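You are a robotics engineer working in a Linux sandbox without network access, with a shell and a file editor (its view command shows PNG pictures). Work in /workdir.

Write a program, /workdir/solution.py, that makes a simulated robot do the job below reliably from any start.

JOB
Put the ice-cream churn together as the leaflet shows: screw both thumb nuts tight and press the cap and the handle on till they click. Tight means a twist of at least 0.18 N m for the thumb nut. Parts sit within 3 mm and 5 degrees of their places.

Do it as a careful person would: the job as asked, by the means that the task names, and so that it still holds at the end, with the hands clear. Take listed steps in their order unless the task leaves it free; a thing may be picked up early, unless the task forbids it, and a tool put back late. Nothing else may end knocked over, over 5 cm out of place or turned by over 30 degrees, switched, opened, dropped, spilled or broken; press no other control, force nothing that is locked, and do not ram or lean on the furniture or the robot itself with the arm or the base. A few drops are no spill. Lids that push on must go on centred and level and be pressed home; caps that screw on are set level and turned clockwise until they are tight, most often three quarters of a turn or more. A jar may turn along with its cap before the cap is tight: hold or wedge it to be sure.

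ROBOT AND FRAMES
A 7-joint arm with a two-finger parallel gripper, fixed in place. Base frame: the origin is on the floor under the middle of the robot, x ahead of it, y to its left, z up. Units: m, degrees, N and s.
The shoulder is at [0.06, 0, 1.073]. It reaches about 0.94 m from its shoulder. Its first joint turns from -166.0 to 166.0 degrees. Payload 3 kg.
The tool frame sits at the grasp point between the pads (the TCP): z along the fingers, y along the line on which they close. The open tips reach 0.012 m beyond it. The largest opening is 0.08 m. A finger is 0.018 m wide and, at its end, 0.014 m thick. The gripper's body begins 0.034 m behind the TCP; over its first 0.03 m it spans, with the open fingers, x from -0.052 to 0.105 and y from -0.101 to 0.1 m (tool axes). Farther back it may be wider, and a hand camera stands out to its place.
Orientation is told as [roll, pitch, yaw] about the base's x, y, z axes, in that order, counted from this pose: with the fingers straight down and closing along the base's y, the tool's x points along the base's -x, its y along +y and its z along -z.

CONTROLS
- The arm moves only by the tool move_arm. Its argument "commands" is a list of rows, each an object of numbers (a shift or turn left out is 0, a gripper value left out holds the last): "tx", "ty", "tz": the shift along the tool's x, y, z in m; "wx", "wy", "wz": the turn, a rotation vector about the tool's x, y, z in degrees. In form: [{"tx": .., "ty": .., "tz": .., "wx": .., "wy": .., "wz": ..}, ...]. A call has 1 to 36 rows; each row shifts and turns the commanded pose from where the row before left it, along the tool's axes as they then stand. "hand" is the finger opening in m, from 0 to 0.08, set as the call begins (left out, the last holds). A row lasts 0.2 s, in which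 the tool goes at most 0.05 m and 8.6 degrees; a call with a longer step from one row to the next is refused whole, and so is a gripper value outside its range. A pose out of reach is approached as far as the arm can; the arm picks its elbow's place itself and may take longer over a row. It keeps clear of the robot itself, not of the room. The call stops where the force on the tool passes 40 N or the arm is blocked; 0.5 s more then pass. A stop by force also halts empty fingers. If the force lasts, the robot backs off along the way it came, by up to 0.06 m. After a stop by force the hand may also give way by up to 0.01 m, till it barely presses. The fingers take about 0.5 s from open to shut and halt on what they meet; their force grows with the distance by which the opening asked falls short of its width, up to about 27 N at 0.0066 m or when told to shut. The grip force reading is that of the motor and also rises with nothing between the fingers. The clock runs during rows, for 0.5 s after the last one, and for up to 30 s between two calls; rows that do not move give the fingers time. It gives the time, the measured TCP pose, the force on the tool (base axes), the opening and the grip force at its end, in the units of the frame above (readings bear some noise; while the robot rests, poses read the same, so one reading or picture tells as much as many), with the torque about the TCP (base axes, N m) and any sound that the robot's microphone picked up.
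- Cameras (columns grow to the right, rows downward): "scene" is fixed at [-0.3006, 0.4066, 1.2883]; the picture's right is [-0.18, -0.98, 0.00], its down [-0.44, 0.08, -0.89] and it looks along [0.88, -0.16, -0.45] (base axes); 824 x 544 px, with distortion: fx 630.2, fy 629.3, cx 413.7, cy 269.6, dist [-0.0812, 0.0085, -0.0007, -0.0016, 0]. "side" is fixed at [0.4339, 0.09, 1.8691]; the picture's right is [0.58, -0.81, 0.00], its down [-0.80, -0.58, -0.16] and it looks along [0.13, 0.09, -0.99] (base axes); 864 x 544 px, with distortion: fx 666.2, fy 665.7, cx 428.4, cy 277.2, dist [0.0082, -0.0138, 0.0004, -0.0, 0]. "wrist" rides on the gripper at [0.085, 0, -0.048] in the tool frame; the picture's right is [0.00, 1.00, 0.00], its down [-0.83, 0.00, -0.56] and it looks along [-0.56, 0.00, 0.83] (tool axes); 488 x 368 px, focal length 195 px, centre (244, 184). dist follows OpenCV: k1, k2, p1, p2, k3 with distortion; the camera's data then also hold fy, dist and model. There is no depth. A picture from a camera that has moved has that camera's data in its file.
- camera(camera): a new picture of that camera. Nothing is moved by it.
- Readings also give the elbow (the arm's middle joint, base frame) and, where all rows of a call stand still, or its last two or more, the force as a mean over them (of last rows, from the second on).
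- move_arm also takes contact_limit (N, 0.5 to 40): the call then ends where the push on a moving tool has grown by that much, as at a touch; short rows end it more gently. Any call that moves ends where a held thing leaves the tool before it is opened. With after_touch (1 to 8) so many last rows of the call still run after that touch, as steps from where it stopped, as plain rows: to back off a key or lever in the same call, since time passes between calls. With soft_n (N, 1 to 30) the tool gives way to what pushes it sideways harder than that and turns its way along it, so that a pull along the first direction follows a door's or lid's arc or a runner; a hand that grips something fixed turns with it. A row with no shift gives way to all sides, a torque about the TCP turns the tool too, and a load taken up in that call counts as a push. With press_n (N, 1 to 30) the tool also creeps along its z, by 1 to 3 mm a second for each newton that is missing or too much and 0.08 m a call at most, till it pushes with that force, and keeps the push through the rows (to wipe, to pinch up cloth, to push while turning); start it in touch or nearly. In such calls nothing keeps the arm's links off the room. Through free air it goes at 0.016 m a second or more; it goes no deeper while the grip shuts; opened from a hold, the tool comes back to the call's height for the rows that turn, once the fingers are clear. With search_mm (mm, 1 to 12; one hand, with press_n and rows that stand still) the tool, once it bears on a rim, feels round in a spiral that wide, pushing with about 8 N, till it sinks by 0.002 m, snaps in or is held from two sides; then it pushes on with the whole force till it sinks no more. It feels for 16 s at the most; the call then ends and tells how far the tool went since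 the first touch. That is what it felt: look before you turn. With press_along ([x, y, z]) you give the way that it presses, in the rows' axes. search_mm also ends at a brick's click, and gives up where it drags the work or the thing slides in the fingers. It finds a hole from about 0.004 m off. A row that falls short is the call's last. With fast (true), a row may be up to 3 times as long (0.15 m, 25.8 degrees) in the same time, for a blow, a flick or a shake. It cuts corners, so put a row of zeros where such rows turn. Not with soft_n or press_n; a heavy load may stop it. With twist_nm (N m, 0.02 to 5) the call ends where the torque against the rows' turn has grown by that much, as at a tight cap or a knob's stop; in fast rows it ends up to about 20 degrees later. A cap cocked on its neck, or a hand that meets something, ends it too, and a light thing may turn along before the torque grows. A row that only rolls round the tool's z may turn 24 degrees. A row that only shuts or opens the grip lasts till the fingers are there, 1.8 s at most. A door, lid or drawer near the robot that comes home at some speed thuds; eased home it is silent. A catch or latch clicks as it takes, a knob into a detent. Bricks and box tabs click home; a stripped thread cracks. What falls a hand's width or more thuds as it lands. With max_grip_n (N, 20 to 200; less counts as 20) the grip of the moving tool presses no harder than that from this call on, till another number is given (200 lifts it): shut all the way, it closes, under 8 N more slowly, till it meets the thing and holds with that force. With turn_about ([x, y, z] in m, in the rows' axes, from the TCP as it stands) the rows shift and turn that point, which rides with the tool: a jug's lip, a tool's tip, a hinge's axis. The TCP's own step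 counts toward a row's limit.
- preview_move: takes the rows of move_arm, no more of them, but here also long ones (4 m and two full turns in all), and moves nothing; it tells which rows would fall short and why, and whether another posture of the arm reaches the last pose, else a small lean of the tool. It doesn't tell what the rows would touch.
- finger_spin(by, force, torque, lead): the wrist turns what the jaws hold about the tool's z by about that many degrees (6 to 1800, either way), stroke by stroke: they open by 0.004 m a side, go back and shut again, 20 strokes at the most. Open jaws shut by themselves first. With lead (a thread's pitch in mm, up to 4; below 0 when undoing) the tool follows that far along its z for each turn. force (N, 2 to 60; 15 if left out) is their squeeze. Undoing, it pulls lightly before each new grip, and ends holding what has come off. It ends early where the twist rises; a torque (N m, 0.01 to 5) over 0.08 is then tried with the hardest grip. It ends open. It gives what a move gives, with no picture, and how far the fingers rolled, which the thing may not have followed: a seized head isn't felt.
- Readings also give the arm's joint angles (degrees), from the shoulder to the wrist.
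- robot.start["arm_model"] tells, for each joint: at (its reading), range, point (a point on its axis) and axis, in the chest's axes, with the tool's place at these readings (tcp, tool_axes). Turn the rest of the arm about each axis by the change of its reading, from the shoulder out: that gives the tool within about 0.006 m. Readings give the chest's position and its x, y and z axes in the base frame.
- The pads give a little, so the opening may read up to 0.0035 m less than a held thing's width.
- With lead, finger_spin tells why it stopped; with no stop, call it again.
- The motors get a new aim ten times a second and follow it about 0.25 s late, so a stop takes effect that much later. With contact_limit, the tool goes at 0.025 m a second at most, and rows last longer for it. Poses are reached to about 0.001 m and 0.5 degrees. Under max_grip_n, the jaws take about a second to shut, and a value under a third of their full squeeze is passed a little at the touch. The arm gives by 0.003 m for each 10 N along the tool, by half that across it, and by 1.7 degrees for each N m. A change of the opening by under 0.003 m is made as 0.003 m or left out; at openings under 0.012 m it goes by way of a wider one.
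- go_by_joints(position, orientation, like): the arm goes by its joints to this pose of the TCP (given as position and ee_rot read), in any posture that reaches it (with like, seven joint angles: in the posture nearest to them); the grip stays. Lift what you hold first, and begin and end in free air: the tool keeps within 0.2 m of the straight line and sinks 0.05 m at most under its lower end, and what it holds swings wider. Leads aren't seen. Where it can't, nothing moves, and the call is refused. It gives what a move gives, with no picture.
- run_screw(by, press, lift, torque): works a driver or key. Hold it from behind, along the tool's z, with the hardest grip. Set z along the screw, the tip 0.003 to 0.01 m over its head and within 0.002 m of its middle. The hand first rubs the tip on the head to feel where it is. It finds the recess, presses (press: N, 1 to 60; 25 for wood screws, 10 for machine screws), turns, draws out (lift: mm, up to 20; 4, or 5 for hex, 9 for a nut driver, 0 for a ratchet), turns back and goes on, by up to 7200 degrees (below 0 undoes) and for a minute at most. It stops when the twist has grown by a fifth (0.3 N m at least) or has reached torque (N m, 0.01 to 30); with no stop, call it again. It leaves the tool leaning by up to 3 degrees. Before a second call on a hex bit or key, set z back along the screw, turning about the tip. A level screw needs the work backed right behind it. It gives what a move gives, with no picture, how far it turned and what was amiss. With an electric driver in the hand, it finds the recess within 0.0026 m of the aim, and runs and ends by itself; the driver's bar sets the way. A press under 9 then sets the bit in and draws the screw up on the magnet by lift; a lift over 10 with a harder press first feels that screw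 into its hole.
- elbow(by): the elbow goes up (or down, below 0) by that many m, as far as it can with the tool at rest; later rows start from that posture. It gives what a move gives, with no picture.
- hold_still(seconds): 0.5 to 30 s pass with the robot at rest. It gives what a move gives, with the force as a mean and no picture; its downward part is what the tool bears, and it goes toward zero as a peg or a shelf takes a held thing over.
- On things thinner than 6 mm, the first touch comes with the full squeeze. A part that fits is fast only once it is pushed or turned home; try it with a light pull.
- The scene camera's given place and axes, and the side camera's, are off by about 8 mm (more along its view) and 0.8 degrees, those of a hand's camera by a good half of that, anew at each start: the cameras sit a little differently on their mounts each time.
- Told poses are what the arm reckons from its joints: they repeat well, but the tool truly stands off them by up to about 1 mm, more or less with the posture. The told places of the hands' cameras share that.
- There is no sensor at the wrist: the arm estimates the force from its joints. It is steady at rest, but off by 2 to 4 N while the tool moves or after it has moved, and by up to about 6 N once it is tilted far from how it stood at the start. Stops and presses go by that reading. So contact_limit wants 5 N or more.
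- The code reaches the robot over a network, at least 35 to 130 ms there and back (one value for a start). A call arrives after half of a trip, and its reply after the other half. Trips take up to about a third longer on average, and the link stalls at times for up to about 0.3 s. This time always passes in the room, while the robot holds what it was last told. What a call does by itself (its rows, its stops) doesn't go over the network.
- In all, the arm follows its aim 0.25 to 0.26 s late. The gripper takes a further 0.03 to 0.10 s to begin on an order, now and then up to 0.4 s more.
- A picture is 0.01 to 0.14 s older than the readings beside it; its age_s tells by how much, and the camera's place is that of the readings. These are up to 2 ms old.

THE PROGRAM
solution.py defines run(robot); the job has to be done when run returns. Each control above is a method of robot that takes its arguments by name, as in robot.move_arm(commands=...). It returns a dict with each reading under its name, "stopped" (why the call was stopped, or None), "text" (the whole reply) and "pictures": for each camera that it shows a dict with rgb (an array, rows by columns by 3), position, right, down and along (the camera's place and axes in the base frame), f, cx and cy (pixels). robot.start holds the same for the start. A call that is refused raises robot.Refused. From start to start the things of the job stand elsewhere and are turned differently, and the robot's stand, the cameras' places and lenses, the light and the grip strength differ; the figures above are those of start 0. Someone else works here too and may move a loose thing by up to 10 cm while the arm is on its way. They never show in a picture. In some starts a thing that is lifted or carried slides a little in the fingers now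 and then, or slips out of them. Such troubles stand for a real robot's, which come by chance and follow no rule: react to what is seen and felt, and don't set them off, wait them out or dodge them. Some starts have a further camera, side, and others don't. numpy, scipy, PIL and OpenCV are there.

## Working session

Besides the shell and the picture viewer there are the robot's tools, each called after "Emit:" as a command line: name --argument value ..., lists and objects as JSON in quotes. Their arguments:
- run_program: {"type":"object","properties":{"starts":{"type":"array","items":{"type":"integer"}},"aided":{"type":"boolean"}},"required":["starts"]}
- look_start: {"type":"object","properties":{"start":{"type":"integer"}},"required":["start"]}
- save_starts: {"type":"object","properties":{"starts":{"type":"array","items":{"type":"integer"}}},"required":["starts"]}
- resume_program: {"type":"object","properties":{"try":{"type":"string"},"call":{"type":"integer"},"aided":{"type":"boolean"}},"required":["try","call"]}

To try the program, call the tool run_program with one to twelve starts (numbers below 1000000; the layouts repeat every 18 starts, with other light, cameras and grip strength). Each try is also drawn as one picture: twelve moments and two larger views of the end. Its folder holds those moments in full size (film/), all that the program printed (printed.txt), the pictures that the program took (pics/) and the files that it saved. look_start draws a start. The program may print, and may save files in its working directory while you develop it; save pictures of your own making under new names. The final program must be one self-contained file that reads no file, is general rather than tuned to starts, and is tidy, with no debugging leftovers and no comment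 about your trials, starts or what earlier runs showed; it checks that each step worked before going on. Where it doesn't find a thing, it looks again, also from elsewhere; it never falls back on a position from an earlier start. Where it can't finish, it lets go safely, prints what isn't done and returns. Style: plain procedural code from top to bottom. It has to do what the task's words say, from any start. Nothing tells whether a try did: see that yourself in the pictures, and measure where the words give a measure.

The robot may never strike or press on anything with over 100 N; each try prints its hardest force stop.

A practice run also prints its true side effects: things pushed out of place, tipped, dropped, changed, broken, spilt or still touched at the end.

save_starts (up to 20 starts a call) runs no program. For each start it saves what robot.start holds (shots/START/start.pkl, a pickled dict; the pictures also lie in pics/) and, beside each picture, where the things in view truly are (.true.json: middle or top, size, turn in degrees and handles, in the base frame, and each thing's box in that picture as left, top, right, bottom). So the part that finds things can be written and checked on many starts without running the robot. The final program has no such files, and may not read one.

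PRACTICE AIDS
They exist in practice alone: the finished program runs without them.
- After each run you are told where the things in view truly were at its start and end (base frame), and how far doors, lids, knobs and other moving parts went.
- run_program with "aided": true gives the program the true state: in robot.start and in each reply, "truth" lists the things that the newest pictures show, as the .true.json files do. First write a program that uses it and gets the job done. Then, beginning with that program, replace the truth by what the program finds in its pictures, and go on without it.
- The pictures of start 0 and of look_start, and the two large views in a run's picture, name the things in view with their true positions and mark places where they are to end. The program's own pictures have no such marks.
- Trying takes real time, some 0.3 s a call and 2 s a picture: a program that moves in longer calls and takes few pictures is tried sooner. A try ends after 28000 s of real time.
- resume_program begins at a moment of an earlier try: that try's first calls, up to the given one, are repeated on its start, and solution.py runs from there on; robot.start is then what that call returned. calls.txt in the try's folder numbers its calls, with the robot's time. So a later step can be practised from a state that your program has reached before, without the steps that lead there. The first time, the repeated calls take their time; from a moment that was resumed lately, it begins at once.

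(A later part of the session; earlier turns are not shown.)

Emit:
run_program --starts '[147,145,132,133,134,135]'

```text
start 147: the program ran to its end; ended at 1970 s after 971 calls; force stops 0; side effects: none; picture: runs/055_start147/film.png
truly, at the start (base frame, m): churn tub middle [0.607, 0.279, 0.829], turned -50.0 degrees; churn can middle [0.506, 0.15, 0.796], turned -133.0 degrees; churn dasher middle [0.394, 0.556, 0.843], turned -39.0 degrees; can lid middle [0.525, 0.541, 0.762], turned -33.0 degrees; churn bridge middle [0.793, 0.206, 0.756], turned -122.0 degrees; white bush middle [0.849, 0.035, 0.76], turned -45.0 degrees; red crank middle [0.82, 0.101, 0.765], turned 4.0 degrees; thumb nut middle [0.929, 0.153, 0.748], turned -167.0 degrees; thumb nut middle [0.83, -0.066, 0.753], turned 51.0 degrees; shaft cap middle [0.773, -0.098, 0.758], turned 55.0 degrees; crank handle middle [0.874, 0.173, 0.757], turned 13.0 degrees
truly, at the end (base frame, m): churn tub middle [0.621, 0.317, 0.829], turned -51.0 degrees; churn can middle [0.621, 0.318, 0.81], turned 117.0 degrees; churn dasher middle [0.621, 0.318, 0.851], turned -50.0 degrees; can lid middle [0.622, 0.317, 0.872], turned -161.0 degrees; churn bridge middle [0.622, 0.318, 0.898], turned -51.0 degrees; white bush middle [0.622, 0.318, 0.905], turned -21.0 degrees; red crank middle [0.641, 0.295, 0.929], turned -50.0 degrees; thumb nut middle [0.682, 0.24, 0.912], turned 95.0 degrees; thumb nut middle [0.56, 0.394, 0.912], turned 2.0 degrees; shaft cap middle [0.622, 0.317, 0.943], turned 108.0 degrees; crank handle middle [0.662, 0.27, 0.944], turned 66.0 degrees; leaflet middle [0.849, 0.515, 0.873], turned -36.0 degrees; crank board middle [0.778, 0.064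, 0.75], turned -45.0 degrees; dasher board middle [0.382, 0.47, 0.752], turned -39.0 degrees
can: the hand was stopped: stopped in row 4: the held thing left the tool; the commanded pose is now the measured one; trying again
nut 1: it is no longer where it was; trying again
The churn is put together.

start 145: the program ran to its end; ended at 1990 s after 958 calls; force stops 0; side effects: none; picture: runs/055_start145/film.png
truly, at the start (base frame, m): churn tub middle [0.581, 0.334, 0.829], turned -51.0 degrees; churn can middle [0.458, 0.203, 0.796], turned -146.0 degrees; churn dasher middle [0.372, 0.582, 0.843], turned -46.0 degrees; can lid middle [0.361, 0.432, 0.764], turned 32.0 degrees; churn bridge middle [0.906, 0.114, 0.756], turned -21.0 degrees; white bush middle [0.813, 0.071, 0.76], turned -45.0 degrees; red crank middle [0.701, 0.018, 0.765], turned -136.0 degrees; thumb nut middle [0.678, 0.217, 0.752], turned 15.0 degrees; thumb nut middle [0.513, 0.129, 0.748], turned 148.0 degrees; shaft cap middle [0.589, 0.145, 0.748], turned 162.0 degrees; crank handle middle [0.838, -0.045, 0.752], turned -119.0 degrees
truly, at the end (base frame, m): churn tub middle [0.578, 0.334, 0.829], turned -50.0 degrees; churn can middle [0.577, 0.335, 0.81], turned 167.0 degrees; churn dasher middle [0.578, 0.335, 0.851], turned -49.0 degrees; can lid middle [0.578, 0.335, 0.872], turned -2.0 degrees; churn bridge middle [0.578, 0.334, 0.898], turned -50.0 degrees; white bush middle [0.579, 0.335, 0.905], turned -19.0 degrees; red crank middle [0.598, 0.311, 0.929], turned -49.0 degrees; thumb nut middle [0.515, 0.409, 0.912], turned 0.0 degrees; thumb nut middle [0.64, 0.258, 0.912], turned 133.0 degrees; shaft cap middle [0.579, 0.334, 0.943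], turned 172.0 degrees; crank handle middle [0.619, 0.287, 0.944], turned 108.0 degrees; crank board middle [0.743, 0.099, 0.75], turned -45.0 degrees; leaflet middle [0.79, 0.573, 0.873], turned -42.0 degrees; dasher board middle [0.348, 0.498, 0.752], turned -46.0 degrees
lid: it is no longer where it was; trying again
lid: it slipped out of the fingers; trying again
The churn is put together.

start 132: the program ran to its end; ended at 1416 s after 683 calls; force stops 0; side effects: none; picture: runs/055_start132/film.png
truly, at the start (base frame, m): churn tub middle [0.552, 0.487, 0.829], turned -40.0 degrees; churn can middle [0.369, 0.372, 0.796], turned 169.0 degrees; churn dasher middle [0.315, 0.723, 0.843], turned -49.0 degrees; can lid middle [0.189, 0.579, 0.764], turned -141.0 degrees; churn bridge middle [0.841, 0.192, 0.746], turned -141.0 degrees; white bush middle [0.743, 0.212, 0.76], turned -45.0 degrees; red crank middle [0.467, 0.278, 0.755], turned -35.0 degrees; thumb nut middle [0.676, 0.14, 0.758], turned 167.0 degrees; thumb nut middle [0.585, 0.272, 0.758], turned 57.0 degrees; shaft cap middle [0.621, 0.153, 0.758], turned 26.0 degrees; crank handle middle [0.642, 0.106, 0.762], turned 80.0 degrees; crank board middle [0.672, 0.24, 0.75], turned -45.0 degrees
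truly, at the end (base frame, m): churn tub middle [0.55, 0.486, 0.829], turned -39.0 degrees; churn can middle [0.55, 0.487, 0.81], turned 115.0 degrees; churn dasher middle [0.551, 0.487, 0.851], turned -38.0 degrees; can lid middle [0.551, 0.487, 0.872], turned -168.0 degrees; churn bridge middle [0.55, 0.487, 0.898], turned 141.0 degrees; white bush middle [0.551, 0.487, 0.905], turned -22.0 degrees; red crank middle [0.575, 0.469, 0.929], turned -38.0 degrees; thumb nut middle [0.626, 0.424, 0.912], turned 157.0 degrees; thumb nut middle [0.474, 0.548, 0.912], turned 60.0 degrees; shaft cap middle [0.552, 0.487, 0.943], turned 75.0 degrees; crank handle middle [0.601, 0.448, 0.944], turned -27.0 degrees; leaflet middle [0.715, 0.692, 0.873], turned -56.0 degrees; crank board middle [0.672, 0.24, 0.75], turned -45.0 degrees; dasher board middle [0.287, 0.64, 0.752], turned -49.0 degrees
The churn is put together.

start 133: the program ran to its end; ended at 1426 s after 700 calls; force stops 0; side effects: none; picture: runs/055_start133/film.png
truly, at the start (base frame, m): churn tub middle [0.562, 0.396, 0.829], turned -54.0 degrees; churn can middle [0.465, 0.214, 0.796], turned 94.0 degrees; churn dasher middle [0.345, 0.633, 0.843], turned -48.0 degrees; can lid middle [0.261, 0.423, 0.764], turned -113.0 degrees; churn bridge middle [0.846, 0.244, 0.753], turned 21.0 degrees; white bush middle [0.778, 0.106, 0.76], turned -45.0 degrees; red crank middle [0.585, 0.141, 0.765], turned 46.0 degrees; thumb nut middle [0.686, 0.266, 0.758], turned -165.0 degrees; thumb nut middle [0.766, 0.309, 0.748], turned -67.0 degrees; shaft cap middle [0.764, -0.002, 0.748], turned 79.0 degrees; crank handle middle [0.694, 0.029, 0.762], turned 27.0 degrees; crank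 board middle [0.707, 0.134, 0.75], turned -45.0 degrees; dasher board middle [0.32, 0.55, 0.752], turned -48.0 degrees
truly, at the end (base frame, m): churn tub middle [0.561, 0.395, 0.829], turned -54.0 degrees; churn can middle [0.561, 0.396, 0.81], turned 105.0 degrees; churn dasher middle [0.561, 0.396, 0.851], turned -53.0 degrees; can lid middle [0.562, 0.396, 0.872], turned -135.0 degrees; churn bridge middle [0.563, 0.395, 0.898], turned -54.0 degrees; white bush middle [0.562, 0.396, 0.905], turned -12.0 degrees; red crank middle [0.579, 0.371, 0.929], turned -53.0 degrees; thumb nut middle [0.504, 0.475, 0.912], turned -171.0 degrees; thumb nut middle [0.619, 0.316, 0.912], turned -73.0 degrees; shaft cap middle [0.562, 0.395, 0.943], turned 141.0 degrees; crank handle middle [0.599, 0.345, 0.944], turned -64.0 degrees; leaflet middle [0.767, 0.607, 0.873], turned -31.0 degrees; crank board middle [0.707, 0.134, 0.75], turned -45.0 degrees; dasher board middle [0.32, 0.55, 0.752], turned -48.0 degrees
The churn is put together.

start 134: the program ran to its end; ended at 1628 s after 816 calls; force stops 0; side effects: none; picture: runs/055_start134/film.png
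truly, at the start (base frame, m): churn tub middle [0.545, 0.344, 0.829], turned -48.0 degrees; churn can middle [0.466, 0.573, 0.796], turned 132.0 degrees; churn dasher middle [0.313, 0.545, 0.843], turned -47.0 degrees; can lid middle [0.314, 0.262, 0.754], turned 141.0 degrees; churn bridge middle [0.821, 0.187, 0.753], turned 51.0 degrees; white bush middle [0.731, 0.075, 0.76], turned -44.0 degrees; red crank middle [0.765, 0.313, 0.755], turned -47.0 degrees; thumb nut middle [0.516, 0.155, 0.754], turned 43.0 degrees; thumb nut middle [0.629, -0.046, 0.758], turned 111.0 degrees; shaft cap middle [0.575, -0.038, 0.748], turned -119.0 degrees; crank handle middle [0.445, 0.126, 0.752], turned -32.0 degrees; crank board middle [0.66, 0.102, 0.75], turned -44.0 degrees
truly, at the end (base frame, m): churn tub middle [0.544, 0.344, 0.829], turned -48.0 degrees; churn can middle [0.543, 0.345, 0.81], turned 39.0 degrees; churn dasher middle [0.543, 0.345, 0.851], turned -46.0 degrees; can lid middle [0.544, 0.344, 0.872], turned 107.0 degrees; churn bridge middle [0.544, 0.344, 0.898], turned 132.0 degrees; white bush middle [0.544, 0.344, 0.905], turned -22.0 degrees; red crank middle [0.564, 0.322, 0.929], turned -46.0 degrees; thumb nut middle [0.478, 0.417, 0.912], turned -25.0 degrees; thumb nut middle [0.609, 0.271, 0.912], turned 120.0 degrees; shaft cap middle [0.544, 0.344, 0.943], turned 165.0 degrees; crank handle middle [0.587, 0.299, 0.944], turned -30.0 degrees; leaflet middle [0.758, 0.561, 0.873], turned -40.0 degrees; crank board middle [0.66, 0.102, 0.75], turned -44.0 degrees; dasher board middle [0.288, 0.462, 0.752], turned -47.0 degrees
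The churn is put together.

start 135: the program ran to its end; ended at 1605 s after 778 calls; force stops 0; side effects: none; picture: runs/055_start135/film.png
truly, at the start (base frame, m): churn tub middle [0.562, 0.382, 0.829], turned -56.0 degrees; churn can middle [0.383, 0.296, 0.796], turned 23.0 degrees; churn dasher middle [0.337, 0.634, 0.843], turned -39.0 degrees; can lid middle [0.196, 0.619, 0.761], turned -45.0 degrees; churn bridge middle [0.774, 0.201, 0.756], turned -45.0 degrees; white bush middle [0.778, 0.106, 0.76], turned -45.0 degrees; red crank middle [0.765, -0.056, 0.755], turned 90.0 degrees; thumb nut middle [0.865, 0.211, 0.748], turned 168.0 degrees; thumb nut middle [0.486, 0.163, 0.748], turned -76.0 degrees; shaft cap middle [0.429, 0.187, 0.748], turned -92.0 degrees; crank handle middle [0.552, 0.174, 0.752], turned -14.0 degrees
truly, at the end (base frame, m): churn tub middle [0.562, 0.381, 0.829], turned -56.0 degrees; churn can middle [0.561, 0.382, 0.81], turned -56.0 degrees; churn dasher middle [0.562, 0.382, 0.851], turned -57.0 degrees; can lid middle [0.562, 0.382, 0.872], turned 20.0 degrees; churn bridge middle [0.562, 0.381, 0.898], turned -57.0 degrees; white bush middle [0.562, 0.381, 0.904], turned -17.0 degrees; red crank middle [0.578, 0.355, 0.929], turned -57.0 degrees; thumb nut middle [0.616, 0.3, 0.912], turned 170.0 degrees; thumb nut middle [0.507, 0.463, 0.912], turned -73.0 degrees; shaft cap middle [0.563, 0.38, 0.943], turned -80.0 degrees; crank handle middle [0.596, 0.328, 0.944], turned -88.0 degrees; leaflet middle [0.776, 0.592, 0.873], turned -52.0 degrees; crank board middle [0.707, 0.134, 0.75], turned -45.0 degrees; dasher board middle [0.324, 0.547, 0.752], turned -39.0 degrees
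lid: the arm was stopped on its way; trying again
The churn is put together.
```

```bash
cd /workdir; cmp solution.py dev/release_055.py && echo same
```

```text
same
```

Emit:
run_program --starts '[136,137,138,139,140,141]'

```text
start 136: the program ran to its end; ended at 1994 s after 1095 calls; force stops 0; side effects: none; picture: runs/056_start136/film.png
truly, at the start (base frame, m): churn tub middle [0.567, 0.389, 0.829], turned -48.0 degrees; churn can middle [0.27, 0.407, 0.806], turned 101.0 degrees; churn dasher middle [0.36, 0.597, 0.843], turned -44.0 degrees; can lid middle [0.163, 0.512, 0.76], turned 128.0 degrees; churn bridge middle [0.779, 0.23, 0.756], turned -115.0 degrees; white bush middle [0.784, 0.108, 0.76], turned -35.0 degrees; red crank middle [0.543, 0.132, 0.755], turned 56.0 degrees; thumb nut middle [0.436, 0.196, 0.748], turned 103.0 degrees; thumb nut middle [0.656, 0.012, 0.758], turned 36.0 degrees; shaft cap middle [0.773, 0.022, 0.758], turned 67.0 degrees; crank handle middle [0.743, -0.034, 0.762], turned 50.0 degrees; dasher board middle [0.339, 0.512, 0.752], turned -44.0 degrees
truly, at the end (base frame, m): churn tub middle [0.566, 0.39, 0.829], turned -49.0 degrees; churn can middle [0.566, 0.391, 0.81], turned 69.0 degrees; churn dasher middle [0.565, 0.392, 0.851], turned -47.0 degrees; can lid middle [0.566, 0.391, 0.872], turned 105.0 degrees; churn bridge middle [0.566, 0.391, 0.898], turned -48.0 degrees; white bush middle [0.566, 0.392, 0.904], turned -12.0 degrees; red crank middle [0.585, 0.37, 0.929], turned -47.0 degrees; thumb nut middle [0.631, 0.317, 0.912], turned 78.0 degrees; thumb nut middle [0.501, 0.464, 0.912], turned 47.0 degrees; shaft cap middle [0.565, 0.392, 0.943], turned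 117.0 degrees; crank handle middle [0.607, 0.346, 0.945], turned -38.0 degrees; leaflet middle [0.789, 0.614, 0.873], turned -55.0 degrees; dasher board middle [0.339, 0.512, 0.752], turned -44.0 degrees; crank board middle [0.71, 0.123, 0.75], turned -35.0 degrees
can: the arm was stopped on its way; trying again
can: it slipped out of the fingers; trying again
lid: the arm was stopped on its way; trying again
cap: the hand was stopped: stopped in row 15: the force on the tool changed by as much as was asked; the commanded pose now lies on the row's line, as far along as the tool got; trying again
The churn is put together.

start 137: the program ran to its end; ended at 1658 s after 841 calls; force stops 0; side effects: none; picture: runs/056_start137/film.png
truly, at the start (base frame, m): churn tub middle [0.486, 0.314, 0.829], turned -43.0 degrees; churn can middle [0.265, 0.39, 0.806], turned -42.0 degrees; churn dasher middle [0.246, 0.514, 0.843], turned -42.0 degrees; can lid middle [0.31, 0.207, 0.754], turned -159.0 degrees; churn bridge middle [0.753, 0.184, 0.746], turned 119.0 degrees; white bush middle [0.683, 0.029, 0.76], turned -42.0 degrees; red crank middle [0.426, 0.081, 0.755], turned -83.0 degrees; thumb nut middle [0.494, -0.032, 0.75], turned 134.0 degrees; thumb nut middle [0.776, -0.005, 0.748], turned -33.0 degrees; shaft cap middle [0.709, -0.103, 0.748], turned -113.0 degrees; crank handle middle [0.58, 0.185, 0.762], turned -134.0 degrees; dasher board middle [0.23, 0.428, 0.752], turned -42.0 degrees
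truly, at the end (base frame, m): churn tub middle [0.485, 0.314, 0.829], turned -43.0 degrees; churn can middle [0.485, 0.315, 0.81], turned -13.0 degrees; churn dasher middle [0.485, 0.314, 0.851], turned -43.0 degrees; can lid middle [0.485, 0.314, 0.872], turned 141.0 degrees; churn bridge middle [0.486, 0.315, 0.898], turned 137.0 degrees; white bush middle [0.486, 0.314, 0.905], turned -26.0 degrees; red crank middle [0.507, 0.293, 0.929], turned -43.0 degrees; thumb nut middle [0.557, 0.248, 0.912], turned 142.0 degrees; thumb nut middle [0.413, 0.381, 0.912], turned -17.0 degrees; shaft cap middle [0.486, 0.313, 0.943], turned -104.0 degrees; crank handle middle [0.531, 0.27, 0.944], turned -18.0 degrees; leaflet middle [0.708, 0.523, 0.873], turned -54.0 degrees; crank board middle [0.611, 0.053, 0.75], turned -42.0 degrees; dasher board middle [0.23, 0.428, 0.752], turned -42.0 degrees
can: it slipped out of the fingers; trying again
handle: it did not go home; trying again
The churn is put together.

start 138: the program ran to its end; ended at 1962 s after 986 calls; force stops 0; side effects: none; picture: runs/056_start138/film.png
truly, at the start (base frame, m): churn tub middle [0.509, 0.31, 0.829], turned -47.0 degrees; churn can middle [0.213, 0.266, 0.803], turned 49.0 degrees; churn dasher middle [0.271, 0.536, 0.843], turned -50.0 degrees; can lid middle [0.085, 0.474, 0.761], turned -140.0 degrees; churn bridge middle [0.844, 0.158, 0.746], turned 123.0 degrees; white bush middle [0.707, 0.035, 0.76], turned -45.0 degrees; red crank middle [0.578, -0.101, 0.755], turned -47.0 degrees; thumb nut middle [0.299, 0.182, 0.748], turned 170.0 degrees; thumb nut middle [0.757, -0.005, 0.754], turned 43.0 degrees; shaft cap middle [0.421, 0.112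, 0.748], turned 48.0 degrees; crank handle middle [0.415, 0.061, 0.752], turned -83.0 degrees; crank board middle [0.636, 0.064, 0.75], turned -45.0 degrees
truly, at the end (base frame, m): churn tub middle [0.508, 0.309, 0.829], turned -47.0 degrees; churn can middle [0.508, 0.309, 0.81], turned 68.0 degrees; churn dasher middle [0.508, 0.309, 0.851], turned -48.0 degrees; can lid middle [0.508, 0.309, 0.872], turned -74.0 degrees; churn bridge middle [0.509, 0.309, 0.898], turned 133.0 degrees; white bush middle [0.509, 0.308, 0.905], turned 5.0 degrees; red crank middle [0.529, 0.286, 0.929], turned -48.0 degrees; thumb nut middle [0.575, 0.237, 0.912], turned 71.0 degrees; thumb nut middle [0.442, 0.38, 0.912], turned -12.0 degrees; shaft cap middle [0.51, 0.308, 0.943], turned 72.0 degrees; crank handle middle [0.551, 0.262, 0.944], turned -75.0 degrees; crank board middle [0.636, 0.064, 0.75], turned -45.0 degrees; leaflet middle [0.731, 0.522, 0.873], turned -52.0 degrees
nut 1: it is not seen in the fingers; trying again
bush: it slipped out of the fingers; trying again
The churn is put together.

start 139: the program ran to its end; ended at 1496 s after 728 calls; force stops 0; side effects: none; picture: runs/056_start139/film.png
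truly, at the start (base frame, m): churn tub middle [0.509, 0.289, 0.829], turned -47.0 degrees; churn can middle [0.302, 0.233, 0.802], turned 55.0 degrees; churn dasher middle [0.298, 0.5, 0.843], turned -44.0 degrees; can lid middle [0.16, 0.479, 0.762], turned -116.0 degrees; churn bridge middle [0.829, 0.072, 0.753], turned 176.0 degrees; white bush middle [0.729, -0.02, 0.76], turned -48.0 degrees; red crank middle [0.704, -0.102, 0.765], turned 131.0 degrees; thumb nut middle [0.716, 0.233, 0.748], turned -49.0 degrees; thumb nut middle [0.373, 0.139, 0.748], turned -103.0 degrees; shaft cap middle [0.501, 0.045, 0.748], turned -19.0 degrees; crank handle middle [0.461, 0.022, 0.752], turned -179.0 degrees; crank board middle [0.659, 0.011, 0.75], turned -48.0 degrees
truly, at the end (base frame, m): churn tub middle [0.508, 0.289, 0.829], turned -48.0 degrees; churn can middle [0.508, 0.29, 0.81], turned 50.0 degrees; churn dasher middle [0.508, 0.289, 0.851], turned -48.0 degrees; can lid middle [0.508, 0.289, 0.872], turned -34.0 degrees; churn bridge middle [0.509, 0.289, 0.898], turned 132.0 degrees; white bush middle [0.509, 0.289, 0.905], turned -15.0 degrees; red crank middle [0.529, 0.266, 0.929], turned -48.0 degrees; thumb nut middle [0.574, 0.216, 0.912], turned -57.0 degrees; thumb nut middle [0.443, 0.362, 0.912], turned -97.0 degrees; shaft cap middle [0.509, 0.288, 0.943], turned -16.0 degrees; crank handle middle [0.55, 0.242, 0.944], turned -56.0 degrees; crank board middle [0.659, 0.011, 0.75], turned -48.0 degrees; leaflet middle [0.746, 0.519, 0.873], turned -29.0 degrees; dasher board middle [0.279, 0.415, 0.752], turned -44.0 degrees
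The churn is put together.

start 140: the program ran to its end; ended at 2735 s after 1239 calls; force stops 0; side effects: none; picture: runs/056_start140/film.png
truly, at the start (base frame, m): churn tub middle [0.549, 0.274, 0.829], turned -52.0 degrees; churn can middle [0.455, 0.502, 0.802], turned -45.0 degrees; churn dasher middle [0.346, 0.505, 0.843], turned -54.0 degrees; can lid middle [0.238, 0.294, 0.761], turned 56.0 degrees; churn bridge middle [0.797, 0.141, 0.756], turned -39.0 degrees; white bush middle [0.778, 0.035, 0.76], turned -45.0 degrees; red crank middle [0.75, -0.115, 0.76], turned 101.0 degrees; thumb nut middle [0.357, 0.231, 0.748], turned -68.0 degrees; thumb nut middle [0.725, 0.009, 0.758], turned 162.0 degrees; shaft cap middle [0.559, -0.01, 0.748], turned -172.0 degrees; crank handle middle [0.785, -0.019, 0.762], turned 114.0 degrees; crank board middle [0.707, 0.064, 0.75], turned -45.0 degrees
truly, at the end (base frame, m): churn tub middle [0.546, 0.272, 0.829], turned -53.0 degrees; churn can middle [0.545, 0.273, 0.81], turned -101.0 degrees; churn dasher middle [0.546, 0.273, 0.851], turned -52.0 degrees; can lid middle [0.546, 0.272, 0.872], turned 48.0 degrees; churn bridge middle [0.547, 0.272, 0.898], turned -52.0 degrees; white bush middle [0.547, 0.272, 0.905], turned -17.0 degrees; red crank middle [0.565, 0.248, 0.929], turned -52.0 degrees; thumb nut middle [0.487, 0.35, 0.912], turned -80.0 degrees; thumb nut middle [0.606, 0.195, 0.912], turned 142.0 degrees; shaft cap middle [0.547, 0.272, 0.943], turned -79.0 degrees; crank handle middle [0.585, 0.223, 0.944], turned -60.0 degrees; crank board middle [0.707, 0.064, 0.75], turned -45.0 degrees; leaflet middle [0.779, 0.522, 0.873], turned -47.0 degrees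; dasher board middle [0.312, 0.424, 0.752], turned -54.0 degrees
lid: the lid could not be measured; trying again
The churn is put together.

start 141: the program ran to its end; ended at 2662 s after 1393 calls; force stops 0; side effects: none; picture: runs/056_start141/film.png
truly, at the start (base frame, m): churn tub middle [0.545, 0.43, 0.829], turned -41.0 degrees; churn can middle [0.281, 0.543, 0.806], turned 52.0 degrees; churn dasher middle [0.301, 0.673, 0.843], turned -38.0 degrees; can lid middle [0.161, 0.623, 0.762], turned 164.0 degrees; churn bridge middle [0.868, 0.326, 0.746], turned 125.0 degrees; white bush middle [0.778, 0.177, 0.76], turned -45.0 degrees; red crank middle [0.595, 0.159, 0.765], turned -171.0 degrees; thumb nut middle [0.752, 0.239, 0.758], turned -57.0 degrees; thumb nut middle [0.627, 0.051, 0.748], turned 55.0 degrees; shaft cap middle [0.742, 0.083, 0.758], turned 108.0 degrees; crank handle middle [0.79, 0.277, 0.762], turned -16.0 degrees; crank board middle [0.707, 0.205, 0.75], turned -45.0 degrees
truly, at the end (base frame, m): churn tub middle [0.545, 0.429, 0.829], turned -40.0 degrees; churn can middle [0.544, 0.43, 0.81], turned 50.0 degrees; churn dasher middle [0.544, 0.43, 0.851], turned -39.0 degrees; can lid middle [0.544, 0.429, 0.872], turned -168.0 degrees; churn bridge middle [0.545, 0.429, 0.898], turned 140.0 degrees; white bush middle [0.544, 0.429, 0.905], turned -16.0 degrees; red crank middle [0.567, 0.41, 0.929], turned -39.0 degrees; thumb nut middle [0.469, 0.492, 0.912], turned -18.0 degrees; thumb nut middle [0.62, 0.366, 0.912], turned 49.0 degrees; shaft cap middle [0.544, 0.429, 0.943], turned 174.0 degrees; crank handle middle [0.592, 0.39, 0.944], turned 146.0 degrees; crank board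 middle [0.707, 0.205, 0.75], turned -45.0 degrees; leaflet middle [0.789, 0.648, 0.873], turned -41.0 degrees
The churn is put together.
```

```bash
cd /workdir; cmp solution.py dev/release_055.py && cmp solution.py runs/056_start141/solution.py && echo "solution.py is the tested build"; grep -nE "[^.]log\(|save\(|#D|traceback|truth|open\(|pickle" solution.py; awk 'length>100' solution.py | wc -l; tail -14 solution.py
```

```text
solution.py is the tested build
0
        raise Trouble("the crank is out of line with the bridge")


def run(robot):
    learn_arm(robot.start)
    try:
        survey(robot)
        assemble(robot)
        print("The churn is put together.")
    except Exception as trouble:
        let_go(robot)
        missing = [name for name in SEATS if name not in FITTED] or ["setting the crank in line"]
        print("Stopped: %s. Not done: %s." % (trouble, ", ".join(missing)))
    move(robot, shifted(NOW["tool"], 0.05 * UP), 0.01, contact_limit=8)
```

View /workdir/runs/056_start141/film.png

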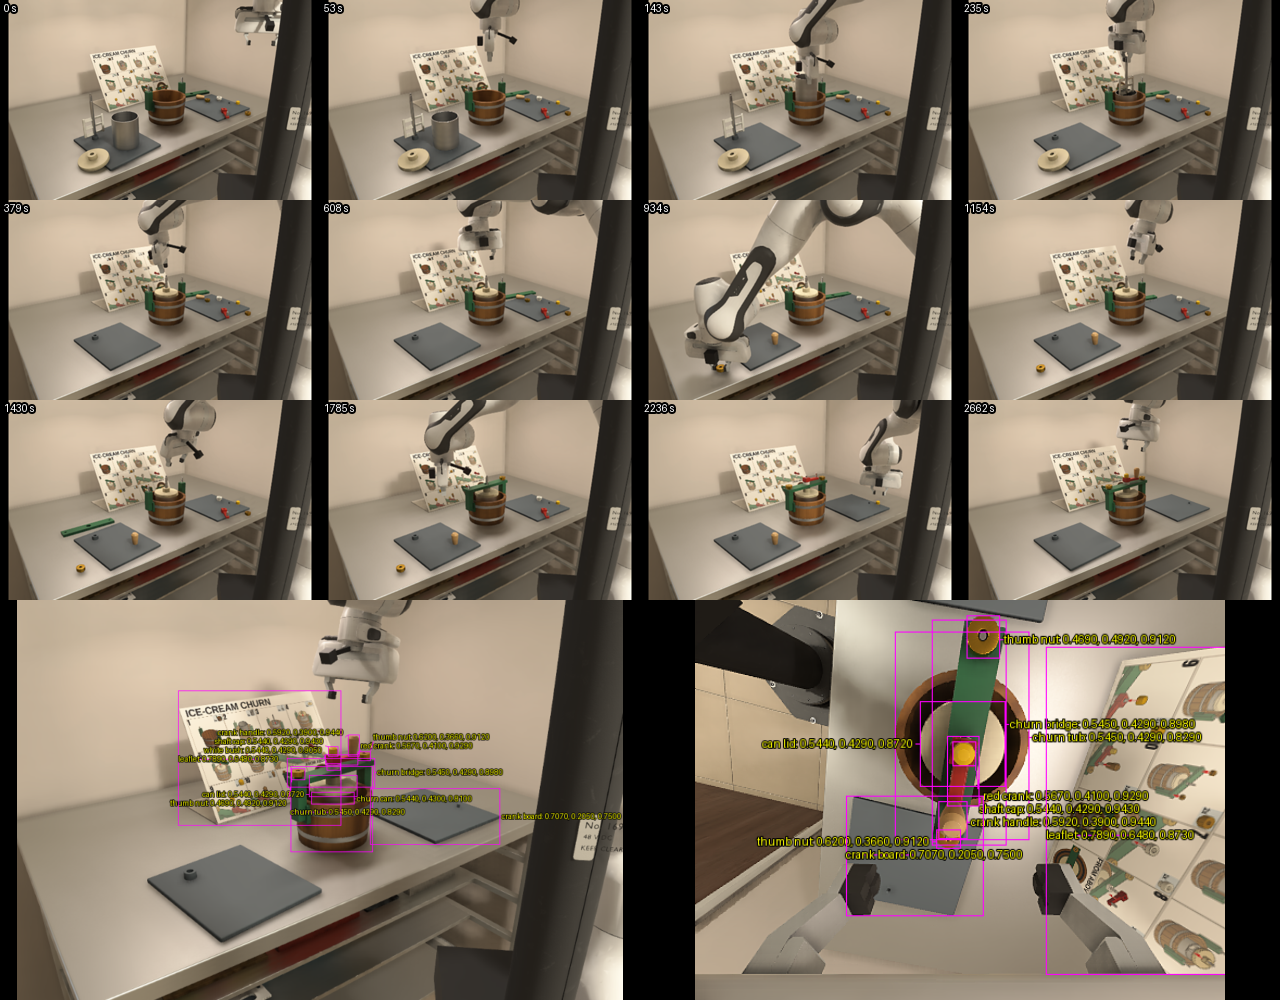

